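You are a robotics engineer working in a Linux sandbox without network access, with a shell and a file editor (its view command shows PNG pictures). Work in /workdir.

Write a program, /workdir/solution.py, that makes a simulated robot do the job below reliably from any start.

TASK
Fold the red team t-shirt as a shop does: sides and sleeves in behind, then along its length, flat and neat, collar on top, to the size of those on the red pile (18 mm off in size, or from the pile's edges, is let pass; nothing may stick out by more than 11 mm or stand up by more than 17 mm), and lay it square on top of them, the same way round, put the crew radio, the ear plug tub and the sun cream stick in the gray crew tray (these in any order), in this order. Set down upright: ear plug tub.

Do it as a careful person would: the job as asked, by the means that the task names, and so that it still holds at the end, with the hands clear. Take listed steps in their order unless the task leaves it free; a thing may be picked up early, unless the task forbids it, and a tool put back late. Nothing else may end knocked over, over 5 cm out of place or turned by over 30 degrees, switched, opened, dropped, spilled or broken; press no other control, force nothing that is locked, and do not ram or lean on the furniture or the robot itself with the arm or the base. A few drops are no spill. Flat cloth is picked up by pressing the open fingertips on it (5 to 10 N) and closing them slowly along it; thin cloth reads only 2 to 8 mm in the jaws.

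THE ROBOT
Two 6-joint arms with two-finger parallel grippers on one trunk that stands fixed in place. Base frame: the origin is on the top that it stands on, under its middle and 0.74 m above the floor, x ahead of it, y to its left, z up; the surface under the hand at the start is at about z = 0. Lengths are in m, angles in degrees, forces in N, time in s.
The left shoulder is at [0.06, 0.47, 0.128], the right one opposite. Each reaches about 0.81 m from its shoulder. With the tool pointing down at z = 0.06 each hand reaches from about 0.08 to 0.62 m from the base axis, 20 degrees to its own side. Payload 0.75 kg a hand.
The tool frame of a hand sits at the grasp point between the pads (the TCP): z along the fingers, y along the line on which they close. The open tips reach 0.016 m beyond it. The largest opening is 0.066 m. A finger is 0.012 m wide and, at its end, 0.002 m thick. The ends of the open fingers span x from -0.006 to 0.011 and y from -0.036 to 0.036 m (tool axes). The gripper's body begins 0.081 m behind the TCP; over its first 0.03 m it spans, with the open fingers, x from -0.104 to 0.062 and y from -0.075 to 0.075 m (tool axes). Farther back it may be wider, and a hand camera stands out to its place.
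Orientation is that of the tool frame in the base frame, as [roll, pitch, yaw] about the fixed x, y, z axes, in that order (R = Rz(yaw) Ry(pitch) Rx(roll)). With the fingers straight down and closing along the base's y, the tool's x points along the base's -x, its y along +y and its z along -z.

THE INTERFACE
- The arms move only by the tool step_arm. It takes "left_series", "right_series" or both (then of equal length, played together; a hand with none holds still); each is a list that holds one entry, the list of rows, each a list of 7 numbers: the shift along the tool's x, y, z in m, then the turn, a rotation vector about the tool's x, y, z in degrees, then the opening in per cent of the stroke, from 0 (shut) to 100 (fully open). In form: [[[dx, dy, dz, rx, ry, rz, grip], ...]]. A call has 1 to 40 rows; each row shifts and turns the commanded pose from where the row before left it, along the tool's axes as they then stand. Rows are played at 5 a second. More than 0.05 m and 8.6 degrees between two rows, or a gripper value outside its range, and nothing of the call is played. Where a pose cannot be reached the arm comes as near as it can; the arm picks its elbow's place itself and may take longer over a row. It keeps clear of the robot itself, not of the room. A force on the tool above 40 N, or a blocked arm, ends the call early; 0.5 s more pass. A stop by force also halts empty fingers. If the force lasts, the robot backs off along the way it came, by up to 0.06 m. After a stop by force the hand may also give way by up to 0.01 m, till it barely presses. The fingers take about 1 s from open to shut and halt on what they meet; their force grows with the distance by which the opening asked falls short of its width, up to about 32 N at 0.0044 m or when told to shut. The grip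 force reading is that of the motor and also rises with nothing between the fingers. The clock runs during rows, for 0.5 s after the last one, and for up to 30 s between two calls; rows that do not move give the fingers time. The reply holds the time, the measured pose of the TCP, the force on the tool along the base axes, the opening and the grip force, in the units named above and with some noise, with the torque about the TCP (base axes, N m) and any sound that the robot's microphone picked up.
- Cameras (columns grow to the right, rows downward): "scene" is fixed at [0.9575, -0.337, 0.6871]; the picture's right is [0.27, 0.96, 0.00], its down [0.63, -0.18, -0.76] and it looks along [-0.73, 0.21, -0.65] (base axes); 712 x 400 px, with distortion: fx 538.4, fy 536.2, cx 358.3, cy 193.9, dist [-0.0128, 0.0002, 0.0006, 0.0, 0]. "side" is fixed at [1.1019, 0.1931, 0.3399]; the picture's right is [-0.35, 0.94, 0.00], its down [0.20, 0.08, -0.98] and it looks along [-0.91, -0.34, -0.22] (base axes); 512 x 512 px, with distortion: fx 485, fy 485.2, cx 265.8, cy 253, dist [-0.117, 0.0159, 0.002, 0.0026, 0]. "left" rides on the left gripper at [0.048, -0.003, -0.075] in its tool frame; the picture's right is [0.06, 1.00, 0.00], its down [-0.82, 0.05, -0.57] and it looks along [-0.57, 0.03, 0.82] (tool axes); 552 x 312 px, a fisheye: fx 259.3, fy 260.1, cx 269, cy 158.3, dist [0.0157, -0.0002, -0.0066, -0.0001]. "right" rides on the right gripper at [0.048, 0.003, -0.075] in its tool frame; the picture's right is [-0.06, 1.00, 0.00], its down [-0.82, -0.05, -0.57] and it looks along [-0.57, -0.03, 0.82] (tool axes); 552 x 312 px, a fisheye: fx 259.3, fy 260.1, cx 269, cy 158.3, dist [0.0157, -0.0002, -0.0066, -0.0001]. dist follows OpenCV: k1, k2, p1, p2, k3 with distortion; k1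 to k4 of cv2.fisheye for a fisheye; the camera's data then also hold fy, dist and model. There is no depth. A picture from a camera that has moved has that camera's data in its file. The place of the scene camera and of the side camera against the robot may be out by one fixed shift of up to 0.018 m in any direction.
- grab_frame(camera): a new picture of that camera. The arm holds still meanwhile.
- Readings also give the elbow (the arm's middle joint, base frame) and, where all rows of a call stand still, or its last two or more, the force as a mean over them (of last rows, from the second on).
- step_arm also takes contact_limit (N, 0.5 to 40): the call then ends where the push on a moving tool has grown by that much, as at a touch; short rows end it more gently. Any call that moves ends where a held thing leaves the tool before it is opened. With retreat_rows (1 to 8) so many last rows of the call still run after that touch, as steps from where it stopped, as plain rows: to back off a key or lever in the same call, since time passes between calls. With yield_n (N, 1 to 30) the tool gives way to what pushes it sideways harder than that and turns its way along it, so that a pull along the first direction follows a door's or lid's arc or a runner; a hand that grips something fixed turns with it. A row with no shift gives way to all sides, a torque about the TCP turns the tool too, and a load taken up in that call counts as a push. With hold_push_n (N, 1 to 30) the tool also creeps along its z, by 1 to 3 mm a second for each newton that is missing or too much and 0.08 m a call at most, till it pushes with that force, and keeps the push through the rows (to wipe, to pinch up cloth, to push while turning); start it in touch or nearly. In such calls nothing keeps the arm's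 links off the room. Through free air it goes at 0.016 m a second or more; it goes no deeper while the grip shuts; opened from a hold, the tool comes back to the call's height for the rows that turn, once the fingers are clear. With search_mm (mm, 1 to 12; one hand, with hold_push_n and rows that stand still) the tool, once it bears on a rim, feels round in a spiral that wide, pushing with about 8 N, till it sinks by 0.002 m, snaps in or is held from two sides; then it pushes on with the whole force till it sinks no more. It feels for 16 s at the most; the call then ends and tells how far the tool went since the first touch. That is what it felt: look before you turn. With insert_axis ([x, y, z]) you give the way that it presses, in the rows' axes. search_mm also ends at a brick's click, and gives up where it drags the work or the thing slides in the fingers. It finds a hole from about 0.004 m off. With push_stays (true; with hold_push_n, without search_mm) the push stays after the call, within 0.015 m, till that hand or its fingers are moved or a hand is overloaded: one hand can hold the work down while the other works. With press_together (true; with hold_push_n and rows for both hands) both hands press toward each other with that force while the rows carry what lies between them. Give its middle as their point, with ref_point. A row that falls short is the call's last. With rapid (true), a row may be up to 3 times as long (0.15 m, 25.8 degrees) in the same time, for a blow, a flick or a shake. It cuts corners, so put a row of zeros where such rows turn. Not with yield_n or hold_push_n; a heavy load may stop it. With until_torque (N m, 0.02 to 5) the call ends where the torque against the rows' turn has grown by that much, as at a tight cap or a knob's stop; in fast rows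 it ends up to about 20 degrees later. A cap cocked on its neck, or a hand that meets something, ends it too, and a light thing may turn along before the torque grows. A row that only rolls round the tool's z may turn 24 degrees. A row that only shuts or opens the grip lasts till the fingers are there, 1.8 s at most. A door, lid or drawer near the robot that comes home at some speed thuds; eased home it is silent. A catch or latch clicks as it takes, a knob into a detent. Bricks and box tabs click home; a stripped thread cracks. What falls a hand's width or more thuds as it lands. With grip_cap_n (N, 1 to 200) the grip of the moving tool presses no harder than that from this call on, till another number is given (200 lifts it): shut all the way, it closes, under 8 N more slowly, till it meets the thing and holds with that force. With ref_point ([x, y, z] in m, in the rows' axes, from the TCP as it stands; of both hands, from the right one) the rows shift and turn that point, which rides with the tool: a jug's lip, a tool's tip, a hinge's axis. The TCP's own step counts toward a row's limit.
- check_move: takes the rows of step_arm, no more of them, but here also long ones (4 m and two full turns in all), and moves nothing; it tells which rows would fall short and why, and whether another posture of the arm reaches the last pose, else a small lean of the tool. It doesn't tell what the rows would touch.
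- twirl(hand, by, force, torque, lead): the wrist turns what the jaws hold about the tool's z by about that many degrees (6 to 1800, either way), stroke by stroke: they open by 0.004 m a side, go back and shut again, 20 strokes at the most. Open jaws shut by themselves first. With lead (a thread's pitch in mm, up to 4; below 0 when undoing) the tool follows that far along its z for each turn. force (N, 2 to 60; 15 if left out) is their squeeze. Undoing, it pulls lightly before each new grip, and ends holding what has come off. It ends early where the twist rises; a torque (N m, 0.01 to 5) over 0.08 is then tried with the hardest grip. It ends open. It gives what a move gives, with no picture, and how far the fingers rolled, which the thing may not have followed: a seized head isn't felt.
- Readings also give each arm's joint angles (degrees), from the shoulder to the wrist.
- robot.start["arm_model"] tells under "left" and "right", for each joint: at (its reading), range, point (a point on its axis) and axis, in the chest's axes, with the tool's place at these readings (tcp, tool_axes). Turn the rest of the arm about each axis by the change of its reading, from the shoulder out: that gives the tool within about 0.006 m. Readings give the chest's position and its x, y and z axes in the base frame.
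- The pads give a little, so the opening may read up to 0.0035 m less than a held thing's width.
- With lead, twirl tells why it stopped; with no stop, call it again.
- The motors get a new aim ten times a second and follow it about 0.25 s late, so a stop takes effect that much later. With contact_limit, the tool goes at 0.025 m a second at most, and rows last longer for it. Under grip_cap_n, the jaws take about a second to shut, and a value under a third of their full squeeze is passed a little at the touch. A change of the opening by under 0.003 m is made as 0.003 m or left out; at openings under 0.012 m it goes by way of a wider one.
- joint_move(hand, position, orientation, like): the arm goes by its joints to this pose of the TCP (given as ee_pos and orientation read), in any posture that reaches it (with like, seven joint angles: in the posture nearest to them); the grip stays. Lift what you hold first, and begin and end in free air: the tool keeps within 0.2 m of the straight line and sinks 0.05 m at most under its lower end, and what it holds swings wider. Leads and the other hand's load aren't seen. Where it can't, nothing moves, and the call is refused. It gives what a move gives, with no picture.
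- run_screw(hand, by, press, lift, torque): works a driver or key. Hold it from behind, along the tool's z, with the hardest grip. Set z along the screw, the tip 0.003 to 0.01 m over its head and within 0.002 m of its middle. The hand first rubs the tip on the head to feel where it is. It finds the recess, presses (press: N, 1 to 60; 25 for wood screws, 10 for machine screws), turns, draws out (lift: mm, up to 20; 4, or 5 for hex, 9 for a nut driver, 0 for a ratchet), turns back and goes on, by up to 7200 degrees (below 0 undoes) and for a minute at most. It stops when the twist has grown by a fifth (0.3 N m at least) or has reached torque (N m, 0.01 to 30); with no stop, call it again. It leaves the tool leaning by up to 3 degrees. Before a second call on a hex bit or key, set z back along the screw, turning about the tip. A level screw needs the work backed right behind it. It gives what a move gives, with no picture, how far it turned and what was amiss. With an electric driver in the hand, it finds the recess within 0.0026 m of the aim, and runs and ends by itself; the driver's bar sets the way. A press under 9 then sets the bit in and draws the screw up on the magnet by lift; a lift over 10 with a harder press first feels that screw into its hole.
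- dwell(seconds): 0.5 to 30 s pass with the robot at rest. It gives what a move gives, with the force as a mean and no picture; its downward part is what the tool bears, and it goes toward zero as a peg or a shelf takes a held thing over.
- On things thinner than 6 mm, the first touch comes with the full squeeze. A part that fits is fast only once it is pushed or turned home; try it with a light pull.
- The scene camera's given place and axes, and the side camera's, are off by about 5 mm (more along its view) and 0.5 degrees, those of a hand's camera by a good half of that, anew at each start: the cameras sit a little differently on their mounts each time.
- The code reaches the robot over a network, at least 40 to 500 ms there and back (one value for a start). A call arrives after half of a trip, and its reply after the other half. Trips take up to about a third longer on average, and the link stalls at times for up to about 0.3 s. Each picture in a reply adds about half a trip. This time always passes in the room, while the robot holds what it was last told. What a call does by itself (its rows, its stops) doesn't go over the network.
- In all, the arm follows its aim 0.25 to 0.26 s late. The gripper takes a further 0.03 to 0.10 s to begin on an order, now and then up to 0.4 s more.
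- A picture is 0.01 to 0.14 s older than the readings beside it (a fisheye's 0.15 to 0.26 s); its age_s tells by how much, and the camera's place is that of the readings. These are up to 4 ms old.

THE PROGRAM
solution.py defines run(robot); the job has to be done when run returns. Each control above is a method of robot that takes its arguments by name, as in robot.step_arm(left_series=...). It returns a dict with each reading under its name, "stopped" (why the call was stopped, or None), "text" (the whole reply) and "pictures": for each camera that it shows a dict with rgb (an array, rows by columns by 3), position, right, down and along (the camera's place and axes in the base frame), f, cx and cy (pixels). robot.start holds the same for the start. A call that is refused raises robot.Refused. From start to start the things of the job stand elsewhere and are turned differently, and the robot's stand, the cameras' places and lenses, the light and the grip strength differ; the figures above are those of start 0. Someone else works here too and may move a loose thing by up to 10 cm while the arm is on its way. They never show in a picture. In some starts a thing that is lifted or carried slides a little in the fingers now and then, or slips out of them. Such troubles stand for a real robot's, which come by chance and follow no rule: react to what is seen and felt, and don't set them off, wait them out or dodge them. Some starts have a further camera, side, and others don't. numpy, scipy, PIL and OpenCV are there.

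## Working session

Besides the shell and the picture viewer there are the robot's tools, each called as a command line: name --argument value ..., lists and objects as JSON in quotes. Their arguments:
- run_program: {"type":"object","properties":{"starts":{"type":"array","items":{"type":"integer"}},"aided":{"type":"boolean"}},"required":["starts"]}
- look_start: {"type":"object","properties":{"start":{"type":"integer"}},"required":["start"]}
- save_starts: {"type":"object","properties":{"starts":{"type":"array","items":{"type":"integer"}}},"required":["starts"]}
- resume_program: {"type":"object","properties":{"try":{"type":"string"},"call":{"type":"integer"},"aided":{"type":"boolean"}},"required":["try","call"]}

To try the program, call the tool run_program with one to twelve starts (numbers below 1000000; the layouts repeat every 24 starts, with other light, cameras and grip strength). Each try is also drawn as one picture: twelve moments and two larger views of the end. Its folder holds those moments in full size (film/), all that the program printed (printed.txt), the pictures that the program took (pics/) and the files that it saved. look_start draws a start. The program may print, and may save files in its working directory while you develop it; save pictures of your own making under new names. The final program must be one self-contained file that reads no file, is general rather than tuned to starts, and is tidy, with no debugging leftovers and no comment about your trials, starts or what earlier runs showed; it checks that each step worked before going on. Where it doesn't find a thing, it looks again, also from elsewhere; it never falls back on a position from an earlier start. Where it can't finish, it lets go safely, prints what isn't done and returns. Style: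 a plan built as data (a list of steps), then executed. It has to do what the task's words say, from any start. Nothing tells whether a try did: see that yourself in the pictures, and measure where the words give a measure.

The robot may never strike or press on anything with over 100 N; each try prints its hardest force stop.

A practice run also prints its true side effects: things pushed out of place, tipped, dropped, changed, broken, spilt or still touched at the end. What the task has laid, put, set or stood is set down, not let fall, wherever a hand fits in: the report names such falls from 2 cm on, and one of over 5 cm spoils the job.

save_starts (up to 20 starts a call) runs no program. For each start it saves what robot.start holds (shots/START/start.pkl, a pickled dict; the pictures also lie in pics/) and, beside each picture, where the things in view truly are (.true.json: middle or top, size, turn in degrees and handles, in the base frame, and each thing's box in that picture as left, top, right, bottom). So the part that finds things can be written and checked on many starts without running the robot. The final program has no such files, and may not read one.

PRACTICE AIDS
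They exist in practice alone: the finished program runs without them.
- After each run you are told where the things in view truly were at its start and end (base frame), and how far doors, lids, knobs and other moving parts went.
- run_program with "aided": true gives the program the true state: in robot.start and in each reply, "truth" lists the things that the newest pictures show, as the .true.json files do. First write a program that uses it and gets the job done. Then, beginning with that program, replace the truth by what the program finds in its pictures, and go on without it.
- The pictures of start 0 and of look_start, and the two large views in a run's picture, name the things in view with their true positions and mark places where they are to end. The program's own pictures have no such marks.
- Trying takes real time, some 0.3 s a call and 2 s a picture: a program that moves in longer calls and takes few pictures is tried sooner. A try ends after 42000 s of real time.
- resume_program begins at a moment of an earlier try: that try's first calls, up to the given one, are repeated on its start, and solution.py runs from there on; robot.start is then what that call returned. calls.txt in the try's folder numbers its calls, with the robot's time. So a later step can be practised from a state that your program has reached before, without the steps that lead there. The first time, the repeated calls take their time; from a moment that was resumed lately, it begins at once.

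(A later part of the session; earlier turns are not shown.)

View /workdir/view/a.png

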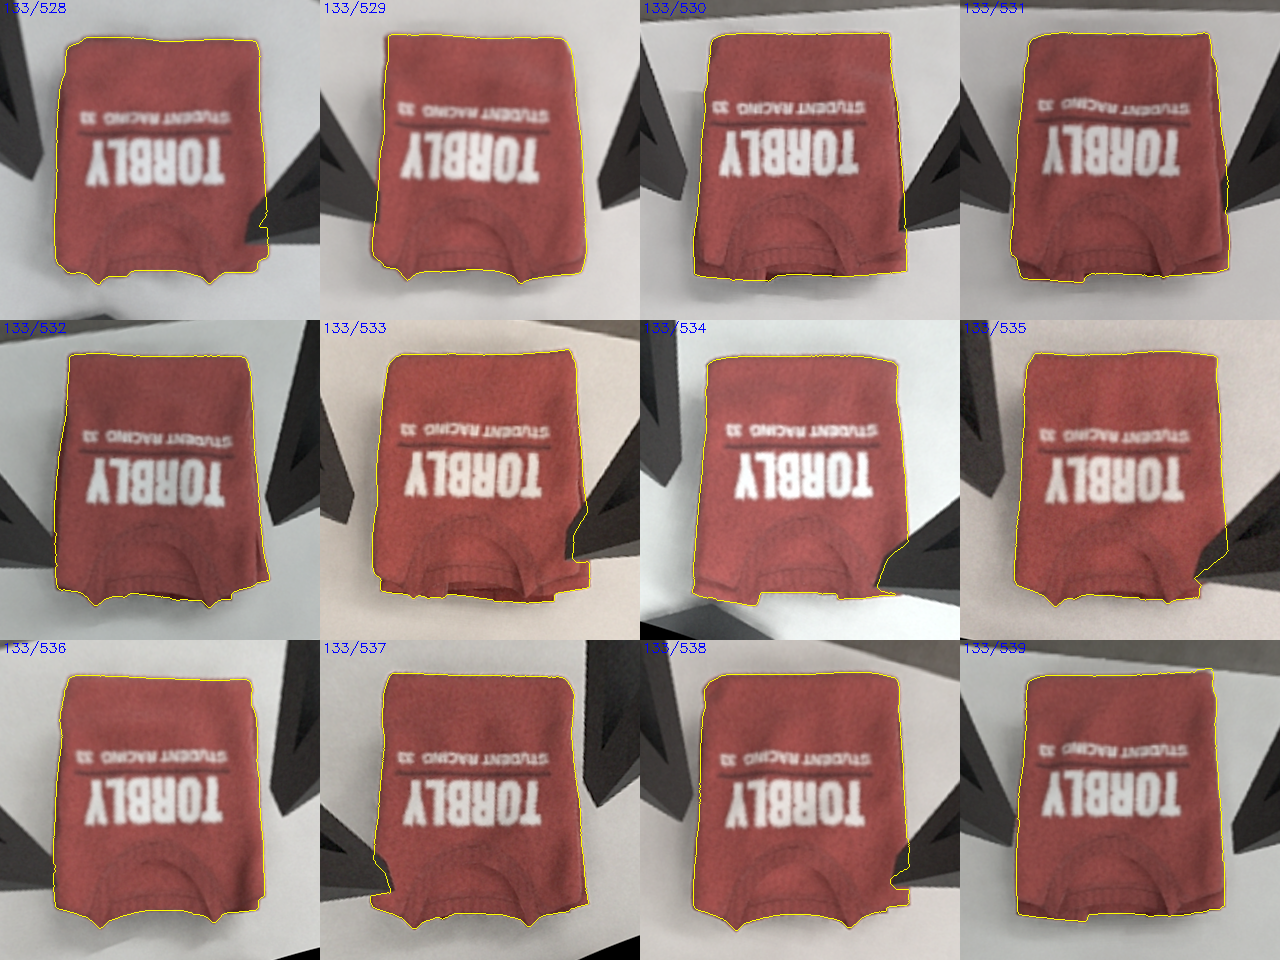

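```bash
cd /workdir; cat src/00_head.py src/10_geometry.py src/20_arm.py
```

```text
"""Fold the team t-shirt, lay it on the pile and put the crew's things in the tray."""
import re
from collections import namedtuple
from dataclasses import astuple, dataclass, field, replace
from itertools import takewhile

import cv2
import numpy as np
from scipy import ndimage, optimize
from scipy.spatial.transform import Rotation

HANDS = ("left", "right")
UP = np.array([0.0, 0.0, 1.0])


class Failed(Exception):
    """A step did not work."""


class Blocked(Failed):
    """The robot ended a move early."""


class Moved(Failed):
    """A thing has been moved since it was last seen, so the step has to begin again."""


# ---------------------------------------------------------------- geometry

def turn(vector):
    """Rotation matrix of a rotation vector in degrees."""
    return cv2.Rodrigues(np.radians(np.asarray(vector, float)))[0]


def turn_of(matrix):
    """Rotation vector in degrees of a rotation matrix."""
    return Rotation.from_matrix(matrix).as_rotvec(degrees=True)


def heading(yaw):
    """Level unit vector that points yaw degrees to the left of straight ahead."""
    return np.array([np.cos(np.radians(yaw)), np.sin(np.radians(yaw)), 0.0])


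def unit(vector):
    return vector / (np.linalg.norm(vector, axis=-1, keepdims=True) + 1e-12)


def tool_axes(yaw=0.0, lean=0.0, roll=0.0):
    """Fingers down and the camera facing yaw; the tips lean ahead of it and roll to its left."""
    return turn(UP * yaw) @ turn([roll, 0, 0]) @ turn([0, -lean, 0]) @ np.diag([-1.0, 1.0, -1.0])


@dataclass
class Frame:
    """A place and a direction on the table: u runs along yaw, v to its left."""
    x: float
    y: float
    yaw: float

    def at(self, u, v, z=0.0):
        return np.array([self.x, self.y, z]) + u * heading(self.yaw) + v * heading(self.yaw + 90)

    def shifted(self, u, v=0.0):
        return Frame(*self.at(u, v)[:2], self.yaw)

    def to_table(self, points):
        return np.asarray(points) @ turn(UP * self.yaw)[:2, :2].T + [self.x, self.y]

    def to_own(self, points):
        return (np.asarray(points)[..., :2] - [self.x, self.y]) @ turn(UP * self.yaw)[:2, :2]


def off_by(frame, goal, along, aside, turned):
    """The squares of how far a frame is from a goal, each in units of what may pass."""
    return ((np.r_[goal.to_own(frame.at(0, 0)), frame.yaw - goal.yaw] / [along, aside, turned]) ** 2).sum()


def side_distances(points, polygon):
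    """The distance from each point to each side of a polygon."""
    sides = np.roll(polygon, -1, 0) - polygon
    offsets = points[:, None] - polygon[None]
    along = np.clip((offsets * sides).sum(-1) / ((sides ** 2).sum(-1) + 1e-12), 0, 1)
    return np.linalg.norm(offsets - along[..., None] * sides, axis=-1)


def points_along(polygon, count=100):
    """Evenly spaced points round a polygon."""
    closed = np.vstack([polygon, polygon[:1]])
    way = np.r_[0, np.cumsum(np.linalg.norm(np.diff(closed, axis=0), axis=1))]
    return np.stack([np.interp(np.arange(count) * way[-1] / count, way, column) for column in closed.T], 1)


def robust_fit(residuals_for, start, spread, scales):
    """Gauss-Newton fit with a Cauchy loss, held to start by a prior of the given spread.

    residuals_for(x) pairs up the data at x and returns the residual function for these pairs.
    """
    x, spread = np.array(start, float), np.asarray(spread, float)
    for scale in scales:
        residuals = residuals_for(x)
        r = residuals(x)
        jacobian = np.stack([(residuals(x + step) - r) * 1e3 for step in np.diag(spread * 1e-3)], 1)
        weighted = jacobian.T / (1 + (r / scale) ** 2) / max(scale, 1.0) ** 2
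        x -= spread * np.linalg.solve(weighted @ jacobian + np.eye(len(x)), weighted @ r + (x - start) / spread)
    return x, residuals_for(x)(x)


# ---------------------------------------------------------------- arms

UPPER_ARM, ELBOW_OFFSET, FOREARM, HAND = 0.306, 11.31, 0.300, 0.200
TIP = 0.016                     # fingertips beyond the TCP
STROKE = 0.066
WRIST_REACH = 0.594             # from the shoulder, short of a stretched arm
BASE_CLEARANCE = 0.18           # of the gripper's body from the shoulder's axis
ROW_TIME, ROW_SHIFT, ROW_TURN, ROWS_PER_CALL = 0.2, 0.049, 8.4, 40
TRAVEL = 0.22                   # speed through free air

# Where a hand is to be: the point between the fingertips, the tool's axes, the opening.
Pose = namedtuple("Pose", "tip axes opening", defaults=(None, None, None))
Stop = namedtuple("Stop", "reason rows_left")


class Arm:
    """One arm: its kinematics, the errors of its readings, and the sag and friction of its joints."""

    # Joint offsets (degrees), shift of the base, shift and turn of the camera on its mount.
    ERROR_SPREAD = np.array([0.7, 0.4, 0.5, 2, 2, 4, 0.005, 0.002, 0.002, 0.002, 0.002, 0.002, 0.3, 0.3, 0.3])

    def __init__(self, name):
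        self.name = name
        self.side = 1 if name == "left" else -1
        self.shoulder = np.array([0.06, 0.47 * self.side, 0.128])
        self.rest_pose = Pose(np.array([0.24, 0.36 * self.side, 0.24]), tool_axes(), STROKE)
        self.errors = np.zeros(len(self.ERROR_SPREAD))
        self.aim = None             # the TCP pose that the robot was last told
        self.aim_guessed = True
        self.pose = None            # the true pose that this aim is meant to give
        self.trend = np.zeros(6)    # the way in which each joint last moved, -1 to 1

    def forward(self, q):
        """TCP and tool axes for joint angles in degrees."""
        waist = turn(UP * q[0])
        forearm = waist @ turn([0, q[1] + q[2], 0])
        axes = forearm @ turn(UP * q[3]) @ turn([0, q[4], 0]) @ turn(UP * q[5])
        upper = waist @ turn([0, q[1] + ELBOW_OFFSET, 0])
        return self.shoulder + UPPER_ARM * upper[:, 2] + FOREARM * forearm[:, 2] + HAND * axes[:, 2], axes

    def inverse(self, tcp, axes):
        wrist = tcp - HAND * axes[:, 2] - self.shoulder
        bend = np.arccos(np.clip((wrist @ wrist - UPPER_ARM ** 2 - FOREARM ** 2) / (2 * UPPER_ARM * FOREARM), -1, 1))
        upper = (np.arctan2(np.hypot(*wrist[:2]), wrist[2])
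                 - np.arctan2(FOREARM * np.sin(bend), UPPER_ARM + FOREARM * np.cos(bend)))
        waist, upper, bend = np.degrees([np.arctan2(wrist[1], wrist[0]), upper, bend])
        m = (turn(UP * waist) @ turn([0, upper + bend, 0])).T @ axes
        wrist_angles = np.arctan2(m[1, 2], m[0, 2]), np.arccos(np.clip(m[2, 2], -1, 1)), np.arctan2(m[2, 1], -m[2, 0])
        return np.array([waist, upper - ELBOW_OFFSET, bend + ELBOW_OFFSET, *np.degrees(wrist_angles)])

    def read(self, reply):
        """TCP and tool axes as the motors tell them."""
        return (np.array(reply[self.name + "_ee_pos"]),
                Rotation.from_euler("xyz", reply[self.name + "_orientation"], degrees=True).as_matrix())

    def true_tcp(self, q, errors=None):
        errors = self.errors if errors is None else errors
        tcp, axes = self.forward(q + errors[:6])
        return tcp + errors[6:9], axes

    def true_pose(self, reply):
        tcp, axes = self.true_tcp(self.inverse(*self.read(reply)))
        return Pose(tcp + TIP * axes[:, 2], axes, reply[self.name + "_width"])

    def joints_for(self, pose):
        return self.inverse(pose.tip - TIP * pose.axes[:, 2] - self.errors[6:9], pose.axes) - self.errors[:6]

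    def stretch(self, tip, axes):
        return np.linalg.norm(tip - (TIP + HAND) * axes[:, 2] - self.errors[6:9] - self.shoulder)

    def reaches(self, pose):
        """Whether a pose near the table is within the arm's stretch and clear of its base."""
        body = pose.tip - 0.1 * pose.axes[:, 2] - self.shoulder
        return self.stretch(pose.tip, pose.axes) < WRIST_REACH and np.hypot(*body[:2]) > BASE_CLEARANCE

    def within_reach(self, pose):
        """The pose, tilted about the fingertips just as far as it takes to reach it."""
        axes, outward = pose.axes, unit(pose.tip - self.shoulder)
        for _ in range(360):
            if self.stretch(pose.tip, axes) <= WRIST_REACH:
                return pose._replace(axes=axes)
            axes = turn(0.25 * unit(np.cross(axes[:, 2], outward))) @ axes
        raise Failed(f"the {self.name} hand cannot reach {np.round(pose.tip, 2)}")

    def lean_to_reach(self, tip, yaw):
        """The least lean with which the fingertips get to tip, or else come nearest."""
        return min(range(46), key=lambda lean: max(self.stretch(tip, tool_axes(yaw, lean)), WRIST_REACH - 0.008))

    def aim_for(self, q):
        """The TCP pose to command so that the joints come to rest at q despite sag and friction."""
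        upper, forearm = np.sin(np.radians([q[1] + ELBOW_OFFSET, q[1] + q[2]]))
        direction = self.forward(q)[1][:, 2]
        ahead, aside = direction @ heading(q[0]), direction @ heading(q[0] + 90)
        sag = np.array([0, 0.16 + 0.8 * upper + 0.63 * forearm + 0.18 * ahead, 0.28 * forearm + 0.2 * ahead,
                        -0.45 * aside * forearm, 0, 0])
        friction = np.array([0.07, 0.12 + 0.5 * abs(sag[1]), 0.28 + 0.3 * abs(sag[2]), 0.13, 0.18, 0.14])
        return self.forward(q - sag + friction * self.trend)

    def row_to(self, pose, rapid):
        """The step_arm row that leads to pose; the arm's state is carried on to it."""
        q = self.joints_for(pose)
        self.trend = np.clip(self.trend + (q - self.joints_for(self.pose)) / 0.1, -1, 1)
        tcp, axes = self.aim_for(q)
        shift, rotation = self.aim[1].T @ (tcp - self.aim[0]), turn_of(self.aim[1].T @ axes)
        for part, limit in ((shift, ROW_SHIFT), (rotation, ROW_TURN)):
            part *= min(1.0, limit * (3 if rapid else 1) / (np.linalg.norm(part) + 1e-12))
        self.aim, self.pose = (self.aim[0] + self.aim[1] @ shift, self.aim[1] @ turn(rotation)), pose
        return [float(value) for value in (*shift, *rotation, np.clip(100 * pose.opening / STROKE, 0, 100))]


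def between(a, b, share):
    return Pose(a.tip + share * (b.tip - a.tip), a.axes @ turn(share * turn_of(a.axes.T @ b.axes)), b.opening)


class Rig:
    """The robot, moved by true fingertip poses in the base frame."""

    def __init__(self, robot):
        self.robot = robot
        self.reply = robot.start
        self.arms = {name: Arm(name) for name in HANDS}
        self.scene_errors = np.zeros(6)
        for arm in self.arms.values():
            self.resume_from_reading(arm)

    def resume_from_reading(self, arm):
        opening = arm.pose.opening if arm.pose else self.width(arm.name)
        arm.trend, arm.pose = np.zeros(6), arm.true_pose(self.reply)._replace(opening=opening)
        arm.aim, arm.aim_guessed = arm.aim_for(arm.inverse(*arm.read(self.reply))), True

    def where(self, hand):
        return self.arms[hand].true_pose(self.reply)

    def width(self, hand):
        return self.reply[hand + "_width"]

    def jump(self, hand, pose):
        """Go through free air by the joints, which also makes the commanded pose known exactly."""
        arm = self.arms[hand]
        joints = arm.joints_for(pose)
        tcp, axes = arm.forward(joints)
        angles = Rotation.from_matrix(axes).as_euler("xyz", degrees=True)
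        try:
            self.reply = self.robot.joint_move(hand=hand, position=tcp.tolist(), orientation=angles.tolist(),
                                               like=np.insert(joints, 2, 0).tolist())
        except self.robot.Refused:
            return self.move({hand: [pose._replace(opening=None)]}, speed=TRAVEL)
        arm.aim, arm.aim_guessed, arm.trend = (tcp, axes), False, np.zeros(6)
        arm.pose = pose._replace(opening=arm.pose.opening)
        if self.reply["stopped"]:
            self.resume_from_reading(arm)
            raise Failed(f"the {hand} arm was stopped: {self.reply['stopped']}")

    def route(self, ways, speed=0.15, turn_speed=35.0, rest=0, start=None):
        """One pose a row for each hand, straight from way point to way point, the hands in step.

        What a way point leaves out stays as it was.
        """
        rows = {hand: [start[hand][-1] if start else self.arms[hand].pose] for hand in ways}
        for points in zip(*ways.values()):
            legs = {hand: (rows[hand][-1], Pose(*(old if new is None else new
                                                  for old, new in zip(rows[hand][-1], point))))
                    for hand, point in zip(ways, points)}
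            seconds = max(max(np.linalg.norm(b.tip - a.tip) / speed,
                              np.linalg.norm(turn_of(a.axes.T @ b.axes)) / turn_speed) for a, b in legs.values())
            count = max(1, int(np.ceil(seconds / ROW_TIME - 0.01)))
            for hand, (a, b) in legs.items():
                rows[hand] += [between(a, b, (i + 1) / count) for i in range(count)]
        return {hand: (start[hand] if start else []) + poses[1:] + poses[-1:] * rest for hand, poses in rows.items()}

    def play(self, rows, **options):
        """Play one pose a row. Returns the Stop if the robot ends early."""
        rows = {hand: [self.arms[hand].within_reach(pose) for pose in poses] for hand, poses in rows.items()}
        for first in range(0, len(next(iter(rows.values()))), ROWS_PER_CALL):
            series = {hand + "_series": [[self.arms[hand].row_to(pose, options.get("rapid"))
                                          for pose in poses[first:first + ROWS_PER_CALL]]] for hand, poses in rows.items()}
            self.reply = self.robot.step_arm(**series, **options)
            reason = self.reply["stopped"] or ("out of reach" if "out of reach" in self.reply["text"] else None)
            if reason:
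                for hand in rows:
                    self.resume_from_reading(self.arms[hand])
                row = re.search(r"row (\d+)", reason)
                played = first + max(1, int(row[1]) - 1 if row else 0)
                return Stop(reason, {hand: poses[played:] for hand, poses in rows.items()})
        return None

    def run(self, rows, **options):
        stop = self.play(rows, **options)
        if stop:
            raise Blocked(f"the move ended early: {stop.reason}")

    def move(self, ways, **pace):
        self.run(self.route(ways, **pace))

    def park(self, hands=HANDS):
        self.move({hand: [self.arms[hand].rest_pose] for hand in hands}, speed=TRAVEL)
        for hand in hands:
            if self.arms[hand].aim_guessed:
                self.jump(hand, self.arms[hand].rest_pose)

    def look(self, camera):
        picture = self.robot.grab_frame(camera=camera)["pictures"][camera]
        return View(self, camera, picture)
```

```bash
cd /workdir; cat src/50_fold.py src/60_pile.py src/80_plan.py src/90_run.py
```

```text
# ---------------------------------------------------------------- folding

FOLDED_LENGTH = 0.254
# For each side, from the shirt's axis, at the shoulder and at the hem. The outer flap's fold opens a little when lifted.
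FOLD_LINE = {-1: np.array([0.094, 0.0945]), 1: np.array([0.086, 0.0945])}
FOLDED_EDGE = np.array([0.096, 0.0955, 0.0975])     # where a folded side ends: at the shoulder, half way, at the hem
COLLAR_X = 0.07                 # as near as the hands can work beside the trunk
AXIS_Y = {-1: -0.016, 1: -0.005}                    # after each side fold, so that both hands reach the next grips
LAYING_DRAG = np.array([0.025, 0.045])              # keeps the body taut, off the flap, while that is laid
CREEP = 0.016                   # how far a fold ends beyond the fingertips that laid it
UNROLLING = 0.33                # the share of a drag by which the other side's fold rolls open
CLOTH_IN_JAWS = 0.002
FULL_SQUEEZE, EASY_SQUEEZE = 200, 10


def in_turn(points):
    """Way points that name both hands' poses, as one way for each hand."""
    return {hand: [point[hand] for point in points] for hand in points[0]}


def closing(pose):
    """Rows that shut the fingers slowly. The hand stirs a little, so that no row waits for the fingers."""
    rows = [pose._replace(opening=opening) for opening in np.arange(pose.opening - 0.007, 0.0125, -0.007)]
    return rows + [rows[-1]._replace(opening=0, tip=rows[-1].tip + 0.0002 * (-1) ** i * UP) for i in range(4)]


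def work_cloth(rig, rows, **options):
    """Play rows, and tell whether these hands then have cloth.

    One layer that escapes the jaws stops the robot; it goes on as long as they hold more.
    """
    while True:
        stop = rig.play(rows, **options)
        held = all(rig.width(hand) >= CLOTH_IN_JAWS for hand in rows)
        if stop and "left the tool" not in stop.reason:
            raise Blocked(f"the move ended early: {stop.reason}")
        if not stop or not held:
            return held
        rows = stop.rows_left


def carry(rig, way, rapid=False, **pace):
    """Move pinched cloth with an easy grip. Under a hard one it can work into a pad and cling to it."""
    if not work_cloth(rig, rig.route(in_turn(way), **pace), grip_cap_n=EASY_SQUEEZE, rapid=rapid):
        raise Failed("the shirt has slipped out of the fingers")


def check_unmoved(job, views):
    """Look for the shirt anew if these views have it elsewhere than it was."""
    before = job.shirt
    frame, _ = match_outline(views + [job.rig.look("scene")], RED, before.own_outline(), [before.frame.yaw],
                             [placed(PILE_OUTLINE, job.pile)])
    if np.abs(before.frame.to_own(frame.at(0, 0))).max() > 0.018:
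        if np.abs(find_shirt(job, replace(before, frame=frame)).outline() - before.outline()).max() > 0.018:
            raise Moved("the shirt keeps being moved")
        job.shirt = before


def pinch(job, grips, opening):
    """Press the open fingertips on the cloth and close them slowly along it, harder if that brings up nothing."""
    rig = job.rig
    check_unmoved(job, look_from(rig, {hand: Pose(grip.tip + 0.10 * UP, grip.axes, STROKE) for hand, grip in grips.items()}))
    depth = 0.006
    for _ in range(4):
        rig.move({hand: [Pose(grip.tip + 0.022 * UP, grip.axes, opening)] for hand, grip in grips.items()}, speed=0.2, rest=1)
        rows = rig.route({hand: [Pose(grip.tip - depth * UP, grip.axes)] for hand, grip in grips.items()}, speed=0.05, rest=1)
        rows = {hand: poses + closing(poses[-1]) for hand, poses in rows.items()}
        rows = rig.route({hand: [Pose(grip.tip + 0.008 * UP)] for hand, grip in grips.items()}, speed=0.05, rest=1, start=rows)
        try:
            if work_cloth(rig, rows, grip_cap_n=FULL_SQUEEZE):
                return
        except Blocked:
            continue
        depth = min(depth + 0.0045, 0.015)
        grips = {hand: grip for hand, grip in grips.items() if rig.width(hand) < CLOTH_IN_JAWS}
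    raise Failed("the cloth does not come up between the fingers")


def leave_fold(rig, outward):
    """Let go of a fold that has been laid down, away from the cloth."""
    rig.move({hand: [Pose(arm.pose.tip + away * outward + rise * UP, None, opening)
                     for away, rise, opening in ((0.004, 0, 0.019), (0.012, 0, 0.026), (0.022, 0.006, None),
                                                 (0.03, 0.03, None), (0.025, 0.12, None))]
              for hand, arm in rig.arms.items()}, speed=0.12)
    rig.park()


def draw_near(job):
    """Slide the open shirt toward the robot under the fingertips, to leave room for the pile beyond it."""
    rig = job.rig
    for _ in range(3):
        frame = job.shirt.frame
        goal = Frame(min(frame.x, COLLAR_X), np.clip(frame.y, 0, 0.1), np.clip(frame.yaw, -2, 2))
        if np.all(np.abs(np.subtract(astuple(frame), astuple(goal))) < [0.015, 0.012, 3]):
            return
        way = [{hand: Pose(place.at(0.12, 0.12 * arm.side, z), tool_axes(place.yaw), STROKE) for hand, arm in rig.arms.items()}
               for place, z in ((frame, 0.1), (frame, 0.02), (frame, -0.003), (goal, -0.003), (goal, 0.02), (goal, 0.1))]
        rig.move(in_turn(way[:2]), speed=TRAVEL)
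        rig.move(in_turn(way[2:5]), speed=0.06)
        rig.move(in_turn(way[5:]), speed=TRAVEL)
        find_shirt(job, Shirt(goal))
    raise Failed("the shirt does not slide")


def fold_side(job, side):
    """Lift the fold line at shoulder and hem till side and sleeve hang, then lay the line outward over them."""
    if not job.shirt.edges:
        draw_near(job)
    rig, shirt, frame = job.rig, job.shirt, job.shirt.frame
    shoulder_u, hem_u = 0.055, SHIRT_LENGTH - 0.039
    drag = max(side * (AXIS_Y[side] - frame.y) - CREEP, *LAYING_DRAG)
    line = FOLD_LINE[side]
    if shirt.edges:
        line = line + np.clip((FOLDED_EDGE - shirt.edges[-side])[::2], -0.008, 0.008) - UNROLLING * (drag - 0.04)
    flap = [SLEEVE_HALF_WIDTH, BODY_HALF_WIDTH] - line
    height, travel = flap + [0.012, 0.035], flap + [0.022, 0.06]
    hands = HANDS[::-side]      # at the shoulder, at the hem
    spots = [frame.at(u, side * v, CLOTH_Z) for u, v in zip((shoulder_u, hem_u), line)]
    leans = [rig.arms[hand].lean_to_reach(spot, frame.yaw) for hand, spot in zip(hands, spots)]

    def taut(inward, z, slack, roll):
        """Both hands, with the fold line stretched between them."""
        v = side * (line - inward)
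        run = np.sqrt((hem_u - shoulder_u + 0.003 - 0.6 * slack) ** 2 - (v[1] - v[0]) ** 2 - (z[1] - z[0]) ** 2)
        tilt, yaw = np.degrees(np.arctan2([z[0] - z[1], v[1] - v[0]], run)) + [0, frame.yaw]
        return {hands[0]: Pose(frame.at(hem_u + slack - run, v[0], z[0]), tool_axes(yaw, leans[0] - tilt)),
                hands[1]: Pose(frame.at(hem_u + slack, v[1], z[1]), tool_axes(yaw, leans[1] - tilt / 2, -side * roll))}

    pinch(job, {hand: Pose(spot, tool_axes(frame.yaw, lean)) for hand, spot, lean in zip(hands, spots, leans)}, 0.04)
    up = [taut((travel - LAYING_DRAG) * share ** 1.6, 0.011 + (height - 0.011) * share, 0.005 * share, 30 * share)
          for share in (0.2, 0.45, 0.72, 1)]
    down = [taut(travel * (1 - out) - LAYING_DRAG, height + (0.013 - height) * sunk, 0.005 * (1 - out), 30 * min(1, 2.4 - 2 * out))
            for out, sunk in ((0.12, 0.14), (0.4, 0.62), (0.6, 0.76), (0.8, 0.88), (1, 1))]
    carry(rig, up, speed=0.17, rest=1)
    carry(rig, down + [taut(-drag, np.full(2, 0.013), 0, 12)], speed=0.15)
    leave_fold(rig, heading(frame.yaw + side * 90))
    find_shirt(job, replace(shirt, frame=frame.shifted(0, side * (drag + CREEP)), edges={**shirt.edges, side: FOLDED_EDGE}))


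# The stroke that gathers the lower half under the upper one: the fold's way along the shirt, and its height.
GATHERING_STROKE = [(-0.025, 0.04), (-0.07, 0.09), (-0.135, 0.118), (-0.235, 0.125), (-0.14, 0.118), (-0.065, 0.08),
                    (-0.028, 0.035), (-0.017, 0.02)]


def across(rig, shirt, frame, along, z, spread=0.0):
    """Both hands on a line across the shirt, each near its side and closing along the shirt."""
    return {hand: Pose(frame.at(along, arm.side * (shirt.edge(arm.side, FOLDED_LENGTH) - 0.02 + spread), z),
                       tool_axes(frame.yaw - 90 * arm.side, 33)) for hand, arm in rig.arms.items()}


def fold_length(job):
    """Lift the shirt across its middle, draw the lower half in behind the upper one and lay the fold down again."""
    rig, shirt, frame = job.rig, job.shirt, job.shirt.frame
    pinch(job, across(rig, shirt, frame, FOLDED_LENGTH, CLOTH_Z), 0.05)
    carry(rig, [across(rig, shirt, frame, FOLDED_LENGTH + along, z, 0.002) for along, z in GATHERING_STROKE], speed=0.17)
    leave_fold(rig, heading(frame.yaw))
    edges = {side: shirt.edge(side, np.linspace(SHOULDER_U, FOLDED_LENGTH, 3)) + 0.002 for side in shirt.edges}
    find_shirt(job, Shirt(frame.shifted(0.01), FOLDED_LENGTH - 0.01, edges))


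# ---------------------------------------------------------------- the pile
# The pile stands where only the left hand reaches. It is pushed to where both do, and back afterwards.

PILE_OUTLINE = prism([(-0.111, 0.092), (-0.088, 0.102), (0.02, 0.102), (0.110, 0.091), (0.116, 0.018), (0.106, -0.098),
                      (-0.04, -0.107), (-0.090, -0.106), (-0.100, -0.091), (-0.119, -0.091)], 0.008, 0.031)
PILE_HEIGHT = 0.041
PILE_OFFSET = 0.005             # of its outline's origin beyond the middle of its top
PILE_GAP = 0.031                # left between the shirt's fold and the pile
# A face to push on: the way in which that moves the pile, how far from its middle the fingertips then are,
# and how far before it they come down.
Face = namedtuple("Face", "way depth gap")
LEFT_FACE, RIGHT_FACE = Face(-93, 0.104, 0.02), Face(95, 0.101, 0.02)
NEAR_FACE, FAR_FACE = Face(0, 0.122, 0.02), Face(178, 0.127, 0.03)
# A push: its length, the way's bend (1/m) at its start and end, and by how many degrees the way slants to the face.
Push = namedtuple("Push", "length first last slant")
PUSH_STATIONS = 10
FETCHING_PUSH, RETURNING_PUSH = 0.12, 0.19      # the longest between two looks
TURNING_ARM = 0.011             # a push this far beside the middle bends the pile's way by 1/m
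# The fingertips push as low as they can, since higher up they climb the pile's sloping sides.
PUSH_CLEARANCE = 0.002
TIP_CORNERS = np.array([-0.002, 0.0085])        # along the tool's x
PILE_LOOKS = [(0.26, 0.45, 0.28, 0), (0.28, 0.28, 0.28, -10), (0.32, 0.58, 0.26, 10)]


def look_over(rig, frame, hand="left"):
    """A picture with all of the pile in it."""
    way = frame.at(0, 0) - rig.arms[hand].shoulder
    yaw, far = np.degrees(np.arctan2(way[1], way[0])), np.clip(np.hypot(*way[:2]) - 0.36, 0, 0.25)
    tip = frame.at(0, 0, 0.28 - 0.12 * far) - (0.08 + 0.36 * far) * heading(yaw)
    return look_from(rig, {hand: Pose(tip, tool_axes(yaw, 92 * far - 15), STROKE)})


def on_pile(shirt, pile):
    """The shirt as it would lie square on the pile."""
    return replace(shirt, frame=pile.shifted(-PILE_OFFSET - shirt.length / 2), level=PILE_HEIGHT)


def fit_pile(job, views, guess):
    """Fit the pile's frame, by the shirt's outline once that lies on top."""
    if not job.shirt.level:
        return fit_place(views, RED, PILE_OUTLINE, guess)
    fit = fit_shirt(views, on_pile(job.shirt, guess))
    return fit._replace(values=fit.values.frame.shifted(PILE_OFFSET + fit.values.length / 2))


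def find_pile(job):
    """Look down on the pile where it is thought to be, or else search for it."""
    rig = job.rig
    taken = [] if job.shirt.level else [job.shirt.outline()]
    for look in [None] * bool(job.pile) + PILE_LOOKS:
        guess = job.pile
        if look:
            views = look_from(rig, {"left": Pose(np.array(look[:3]), tool_axes(look[3], -10), STROKE)})
            guess, score = match_outline(views, RED, PILE_OUTLINE, range(-45, 46, 5), taken)
            if score < 0.45:
                continue
        fit = fit_pile(job, look_over(rig, guess), guess)
        if fit.seen > 0.45:
            job.pile = fit.values
            return job.pile
    raise Failed("the pile is not to be seen")


def note_pile(job):
    job.pile_home = find_pile(job)
    job.rig.park(["left"])


def pushed_along(pile, face, push):
    """The frames through which a push on one face moves the pile."""
    share = np.linspace(0, 1, PUSH_STATIONS + 1)
    yaws = pile.yaw + np.degrees(push.length * (push.first * share + (push.last - push.first) * share ** 2 / 2))
    way = np.radians((yaws[1:] + yaws[:-1]) / 2 + face.way + push.slant)
    x, y = np.cumsum(np.c_[[pile.x, pile.y], np.stack([np.cos(way), np.sin(way)]) * push.length / PUSH_STATIONS], 1)
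    return [Frame(*values) for values in zip(x, y, yaws)]


def plan_push(pile, face, cost):
    """The push whose frames have the least cost, the shorter and straighter the better."""
    def effort(values):
        push = Push(*values)
        return cost(pushed_along(pile, face, push)) + push.length * (1 + (push.first ** 2 + push.last ** 2) / 4 + push.slant ** 2 / 25)

    starts = [(length, first, last, 1) for length in np.arange(0.02, 0.55, 0.04) for first in (-3, -1, 1, 3) for last in (-3, -1, 1, 3)]
    bounds = [(0, 0.55), (-4, 4), (-4, 4), (-7, 7)]
    return Push(*optimize.minimize(effort, min(starts, key=effort), bounds=bounds, method="L-BFGS-B").x)


def at_face(job, hand, face, pile, aside, gap=0.0):
    """The pose with both open fingertips at the foot of a face, or None if that is out of reach."""
    arm, yaw = job.rig.arms[hand], pile.yaw + face.way
    foot = pile.at(0, 0, PUSH_CLEARANCE + job.push_lift) - (face.depth + gap) * heading(yaw) - aside * heading(yaw + 90)
    best_lean = 18 if face is LEFT_FACE and not job.shirt.level else 28
    for lean in sorted(range(8, 51, 2), key=lambda lean: abs(lean - best_lean)):
        axes = tool_axes(yaw - 180, -lean) if face is FAR_FACE else tool_axes(yaw, lean)
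        pose = Pose(foot - min(TIP_CORNERS * axes[2, 0]) * UP, axes, STROKE)
        if arm.reaches(pose):
            return pose
    return None


def pushing_way(job, face, push):
    """The hand that gets farther with a push and its poses, from just before the face on. None if neither reaches."""
    frames = pushed_along(job.pile, face, push)
    best_aside = TURNING_ARM * (push.first + push.last) / 2 + face.depth * np.tan(np.radians(push.slant))
    for aside in np.clip(best_aside + np.array([0, -0.02, 0.02, -0.04, 0.04, -0.07, 0.07]), -0.05, 0.05):
        ways = {hand: list(takewhile(bool, [at_face(job, hand, face, frames[0], aside, face.gap)]
                                     + [at_face(job, hand, face, frame, aside) for frame in frames])) for hand in HANDS}
        hand = max(HANDS, key=lambda hand: len(ways[hand]))
        if len(ways[hand]) > 3:
            return hand, ways[hand]
    return None


def push_pile(job, face, push, longest):
    """Do the first part of a push and look where the pile has got to."""
    rig, share = job.rig, min(1, longest / max(push.length, 0.001))
    push = push._replace(length=share * push.length + job.push_extra, last=push.first + share * (push.last - push.first))
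    frames, found = pushed_along(job.pile, face, push), pushing_way(job, face, push)
    if not found:
        raise Failed("no hand reaches the side of the pile")
    hand, (start, *way) = found
    if hand == "right":
        rig.park(["left"])
    rig.move({hand: [start._replace(tip=start.tip + 0.12 * UP), start._replace(tip=start.tip + 0.03 * UP)]}, speed=0.2)
    stop = rig.play(rig.route({hand: [start] + way}, speed=0.08))
    tip = rig.where(hand).tip
    caught = stop and np.linalg.norm(tip - start.tip) < face.gap + 0.03
    job.push_lift = min(job.push_lift + 0.002, 0.006) if caught else 0
    job.pile = frames[min(range(len(way)), key=lambda i: np.linalg.norm(way[i].tip - tip))]
    back = -0.02 * heading(job.pile.yaw + face.way)
    rig.move({hand: [Pose(tip + back + 0.008 * UP), Pose(tip + back + 0.12 * UP)]}, speed=0.2)
    if hand == "right" or stop:
        rig.park([hand])
    fell_short = off_by(find_pile(job), frames[0], 0.002, 0.002, 1) < 1 and not stop
    job.push_extra = min(job.push_extra + 0.006, 0.018) if fell_short else 0


def fetch_pile(job):
    """Push the pile round the gathered shirt till it stands in line with it, just beyond its fold."""
    shirt = job.shirt
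    job.pile_home = find_pile(job)
    goal = shirt.frame.shifted(shirt.length + PILE_GAP + 0.118)
    keep_clear = points_along(shirt.outline()[:, :2], 40)

    def crowding(frames):
        room = min((np.abs(pile.to_own(keep_clear)) - [0.118, 0.105]).max(1).min() for pile in frames[2::2])
        return (max(0, PILE_GAP - 0.007 - room) / 0.003) ** 2

    def toward(goal, *passes):
        return lambda frames: off_by(frames[-1], goal, *passes) + crowding(frames)

    corner = Frame(*goal.at(0.004, 0.265)[:2], goal.yaw + 4)
    for _ in range(16):
        along, aside = goal.to_own(job.pile.at(0, 0))
        if along < 0.045 and abs(aside) < 0.008 and abs(job.pile.yaw - goal.yaw) < 4.5:
            return job.rig.park(["left"])
        if aside > 0.285:
            face, cost = LEFT_FACE, toward(corner, 0.04, 0.005, 4)
        elif aside > 0.22 and along < -0.005:
            face, cost = NEAR_FACE, toward(corner, 0.005, 0.03, 3)
        else:
            face, cost = LEFT_FACE if aside > 0 else RIGHT_FACE, toward(goal, 0.012, 0.004, 2)
        push_pile(job, face, plan_push(job.pile, face, cost), FETCHING_PUSH)
    raise Failed("the pile does not get in line with the shirt")


# The fold's way onto the pile, one point a row: along the pile from its middle, and the height.
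# A flatter climb shoves the pile's top shirt along, and a steeper one lets the side folds fall open.
LAYING_STROKE = [(-0.152, 0.035), (-0.143, 0.062), (-0.128, 0.098), (-0.108, 0.14), (-0.083, 0.19), (-0.06, 0.237),
                 (-0.01, 0.212), (0.04, 0.168), (0.072, 0.125), (0.09, 0.092), (0.099, 0.074), (0.103, 0.06)]
GRIP_SLANT = 1.1                # of the line on which the fold is pinched, so that both halves hang in line from it


def check_on_pile(job, tolerance):
    """Look down on both sides of the shirt; its edges have to be this near to the pile's.

    From these places both ends look nearer than they are, for the pile's foot shows and the fold is round.
    """
    views = look_from(job.rig, {hand: Pose(job.pile.at(-0.15, 0.11 * arm.side, 0.2), tool_axes(job.pile.yaw), STROKE)
                                for hand, arm in job.rig.arms.items()})
    job.rig.park()
    fit = fit_shirt(views, job.shirt)
    job.shirt = fit.values
    corners = job.pile.shifted(-PILE_OFFSET - 0.01).to_own(job.shirt.outline())
    if fit.seen < 0.5 or np.abs(np.r_[corners.max(0), -corners.min(0)] - [0.122, 0.1075] * 2).max() > tolerance:
        raise Failed("the shirt does not lie square on the pile")


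def lay_on_pile(job):
    """Draw the fold up over the pile to its far edge. The near edge smooths out the lower half."""
    rig, shirt, pile = job.rig, job.shirt, job.pile
    room = shirt.frame.to_own(pile.at(-NEAR_FACE.depth, 0))[0]
    line = shirt.frame.shifted(min(shirt.length - 0.014, room - 0.026))
    pinch(job, across(rig, shirt, replace(line, yaw=line.yaw + GRIP_SLANT), 0, CLOTH_Z + 0.004), 0.04)
    carry(rig, [across(rig, shirt, pile, along, z, 0.002) for along, z in LAYING_STROKE], rapid=True, speed=0.7, turn_speed=100)
    leave_fold(rig, heading(pile.yaw))
    job.shirt = on_pile(replace(shirt, edges=dict.fromkeys(shirt.edges, FOLDED_EDGE), skew=0), pile)
    check_on_pile(job, 0.035)


def smooth_shirt(job):
    """Stroke outward over both ends with the open fingertips, which lays down side folds that stand up."""
    rig, frame, z = job.rig, job.shirt.frame, PILE_HEIGHT + 0.024
    for u in (0.068, 0.19):
        way = [{hand: Pose(frame.at(u, arm.side * v, z + rise), tool_axes(frame.yaw - 90 * arm.side, 38), 0.06)
                for hand, arm in rig.arms.items()} for v, rise in ((0.06, 0.065), (0.06, 0.01), (0.06, 0), (0.135, 0), (0.17, 0.065))]
        rig.move(in_turn(way[:2]), speed=TRAVEL)
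        rig.move(in_turn(way[2:4]), speed=0.08)
        rig.move(in_turn(way[4:]), speed=TRAVEL)
    rig.park()
    check_on_pile(job, 0.018)


def return_pile(job):
    home = job.pile_home

    def cost(frames):
        return off_by(frames[-1], home, 0.008, 0.008, 4)

    for _ in range(16):
        if off_by(job.pile, home, 0.011, 0.011, 5) < 1:
            break
        beyond_reach = next((way for way in np.arange(0, 0.3, 0.01)
                             if at_face(job, "left", RIGHT_FACE, job.pile.shifted(0, way), 0, RIGHT_FACE.gap)), 0)
        if beyond_reach:
            face, push = RIGHT_FACE, Push(beyond_reach + 0.035, 0.6, 0.6, 3)
        else:
            choices = [(face, plan_push(job.pile, face, cost)) for face in (RIGHT_FACE, FAR_FACE, LEFT_FACE)]
            face, push = min((choice for choice in choices if pushing_way(job, *choice)), default=(RIGHT_FACE, Push(0, 0, 0, 0)),
                             key=lambda choice: cost(pushed_along(job.pile, *choice)))
            if cost(pushed_along(job.pile, face, push)) > cost([job.pile]) - 0.8:
                break
        # No hand gets at the near face there, so the pile must not be pushed too far in.
        push_pile(job, face, push, max(0.025, 0.7 * push.length) if face is FAR_FACE else RETURNING_PUSH)
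    job.rig.park(["left"])
    if np.hypot(job.pile.x - home.x, job.pile.y - home.y) > 0.04 or abs(job.pile.yaw - home.yaw) > 25:
        raise Failed("the pile is not back in its place")


# ---------------------------------------------------------------- the plan

@dataclass
class Job:
    """The robot and what has been seen of the things."""
    rig: Rig
    shirt: Shirt = None
    pile: Frame = None
    pile_home: Frame = None
    push_lift: float = 0.0          # of the fingertips, after they have caught on the table
    push_extra: float = 0.0         # added to the next push, after one that did not move the pile
    tray: Frame = None
    places: dict = field(default_factory=dict)


Step = namedtuple("Step", "name what action arguments needs")

PLAN = [
    Step("shirt", "find the open shirt", find_open_shirt, (), None),
    Step("pile", "find the pile", note_pile, (), "shirt"),
    Step("right", "fold the right side and sleeve in behind", fold_side, (-1,), "pile"),
    Step("left", "fold the left side and sleeve in behind", fold_side, (1,), "right"),
    Step("length", "fold the shirt along its length", fold_length, (), "left"),
    Step("fetch", "bring the pile within reach of both hands", fetch_pile, (), "length"),
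    Step("lay", "lay the shirt square on the pile", lay_on_pile, (), "fetch"),
    Step("smooth", "smooth the shirt flat and square on the pile", smooth_shirt, (), "lay"),
    Step("return", "push the pile back to its place", return_pile, (), "length"),
    Step("stick", "put the sun cream stick in the tray", put_in_tray, (STICK,), "shirt"),
    Step("tub", "stand the ear plug tub in the tray", put_in_tray, (TUB,), "shirt"),
    Step("radio", "put the crew radio in the tray", put_in_tray, (RADIO,), "shirt"),
    Step("tray", "see that all three are in the tray", check_tray, (), "shirt"),
]


def let_go(rig):
    """Lower what the hands hold, open them and bring them clear."""
    for hand, arm in rig.arms.items():
        try:
            if arm.pose.opening == 0 and rig.width(hand) >= CLOTH_IN_JAWS:
                rig.play(rig.route({hand: [Pose(arm.pose.tip * [1, 1, 0] + 0.01 * UP)]}, speed=0.05), contact_limit=12)
            raise_hand(rig, hand)
            rig.jump(hand, arm.rest_pose)
        except (Failed, rig.robot.Refused) as trouble:
            print(f"The {hand} hand could not be brought clear: {trouble}")


def perform(job, step, tries=3):
    try:
        step.action(job, *step.arguments)
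    except Moved:
        if tries == 1:
            raise
        perform(job, step, tries - 1)


def run(robot):
    job, done = Job(Rig(robot)), {None}
    for step in PLAN:
        if step.needs not in done:
            print(f"Not done: {step.what}")
            continue
        try:
            perform(job, step)
            done.add(step.name)
        except (Failed, robot.Refused) as trouble:
            print(f"Not done: {step.what} ({trouble})")
            let_go(job.rig)
```

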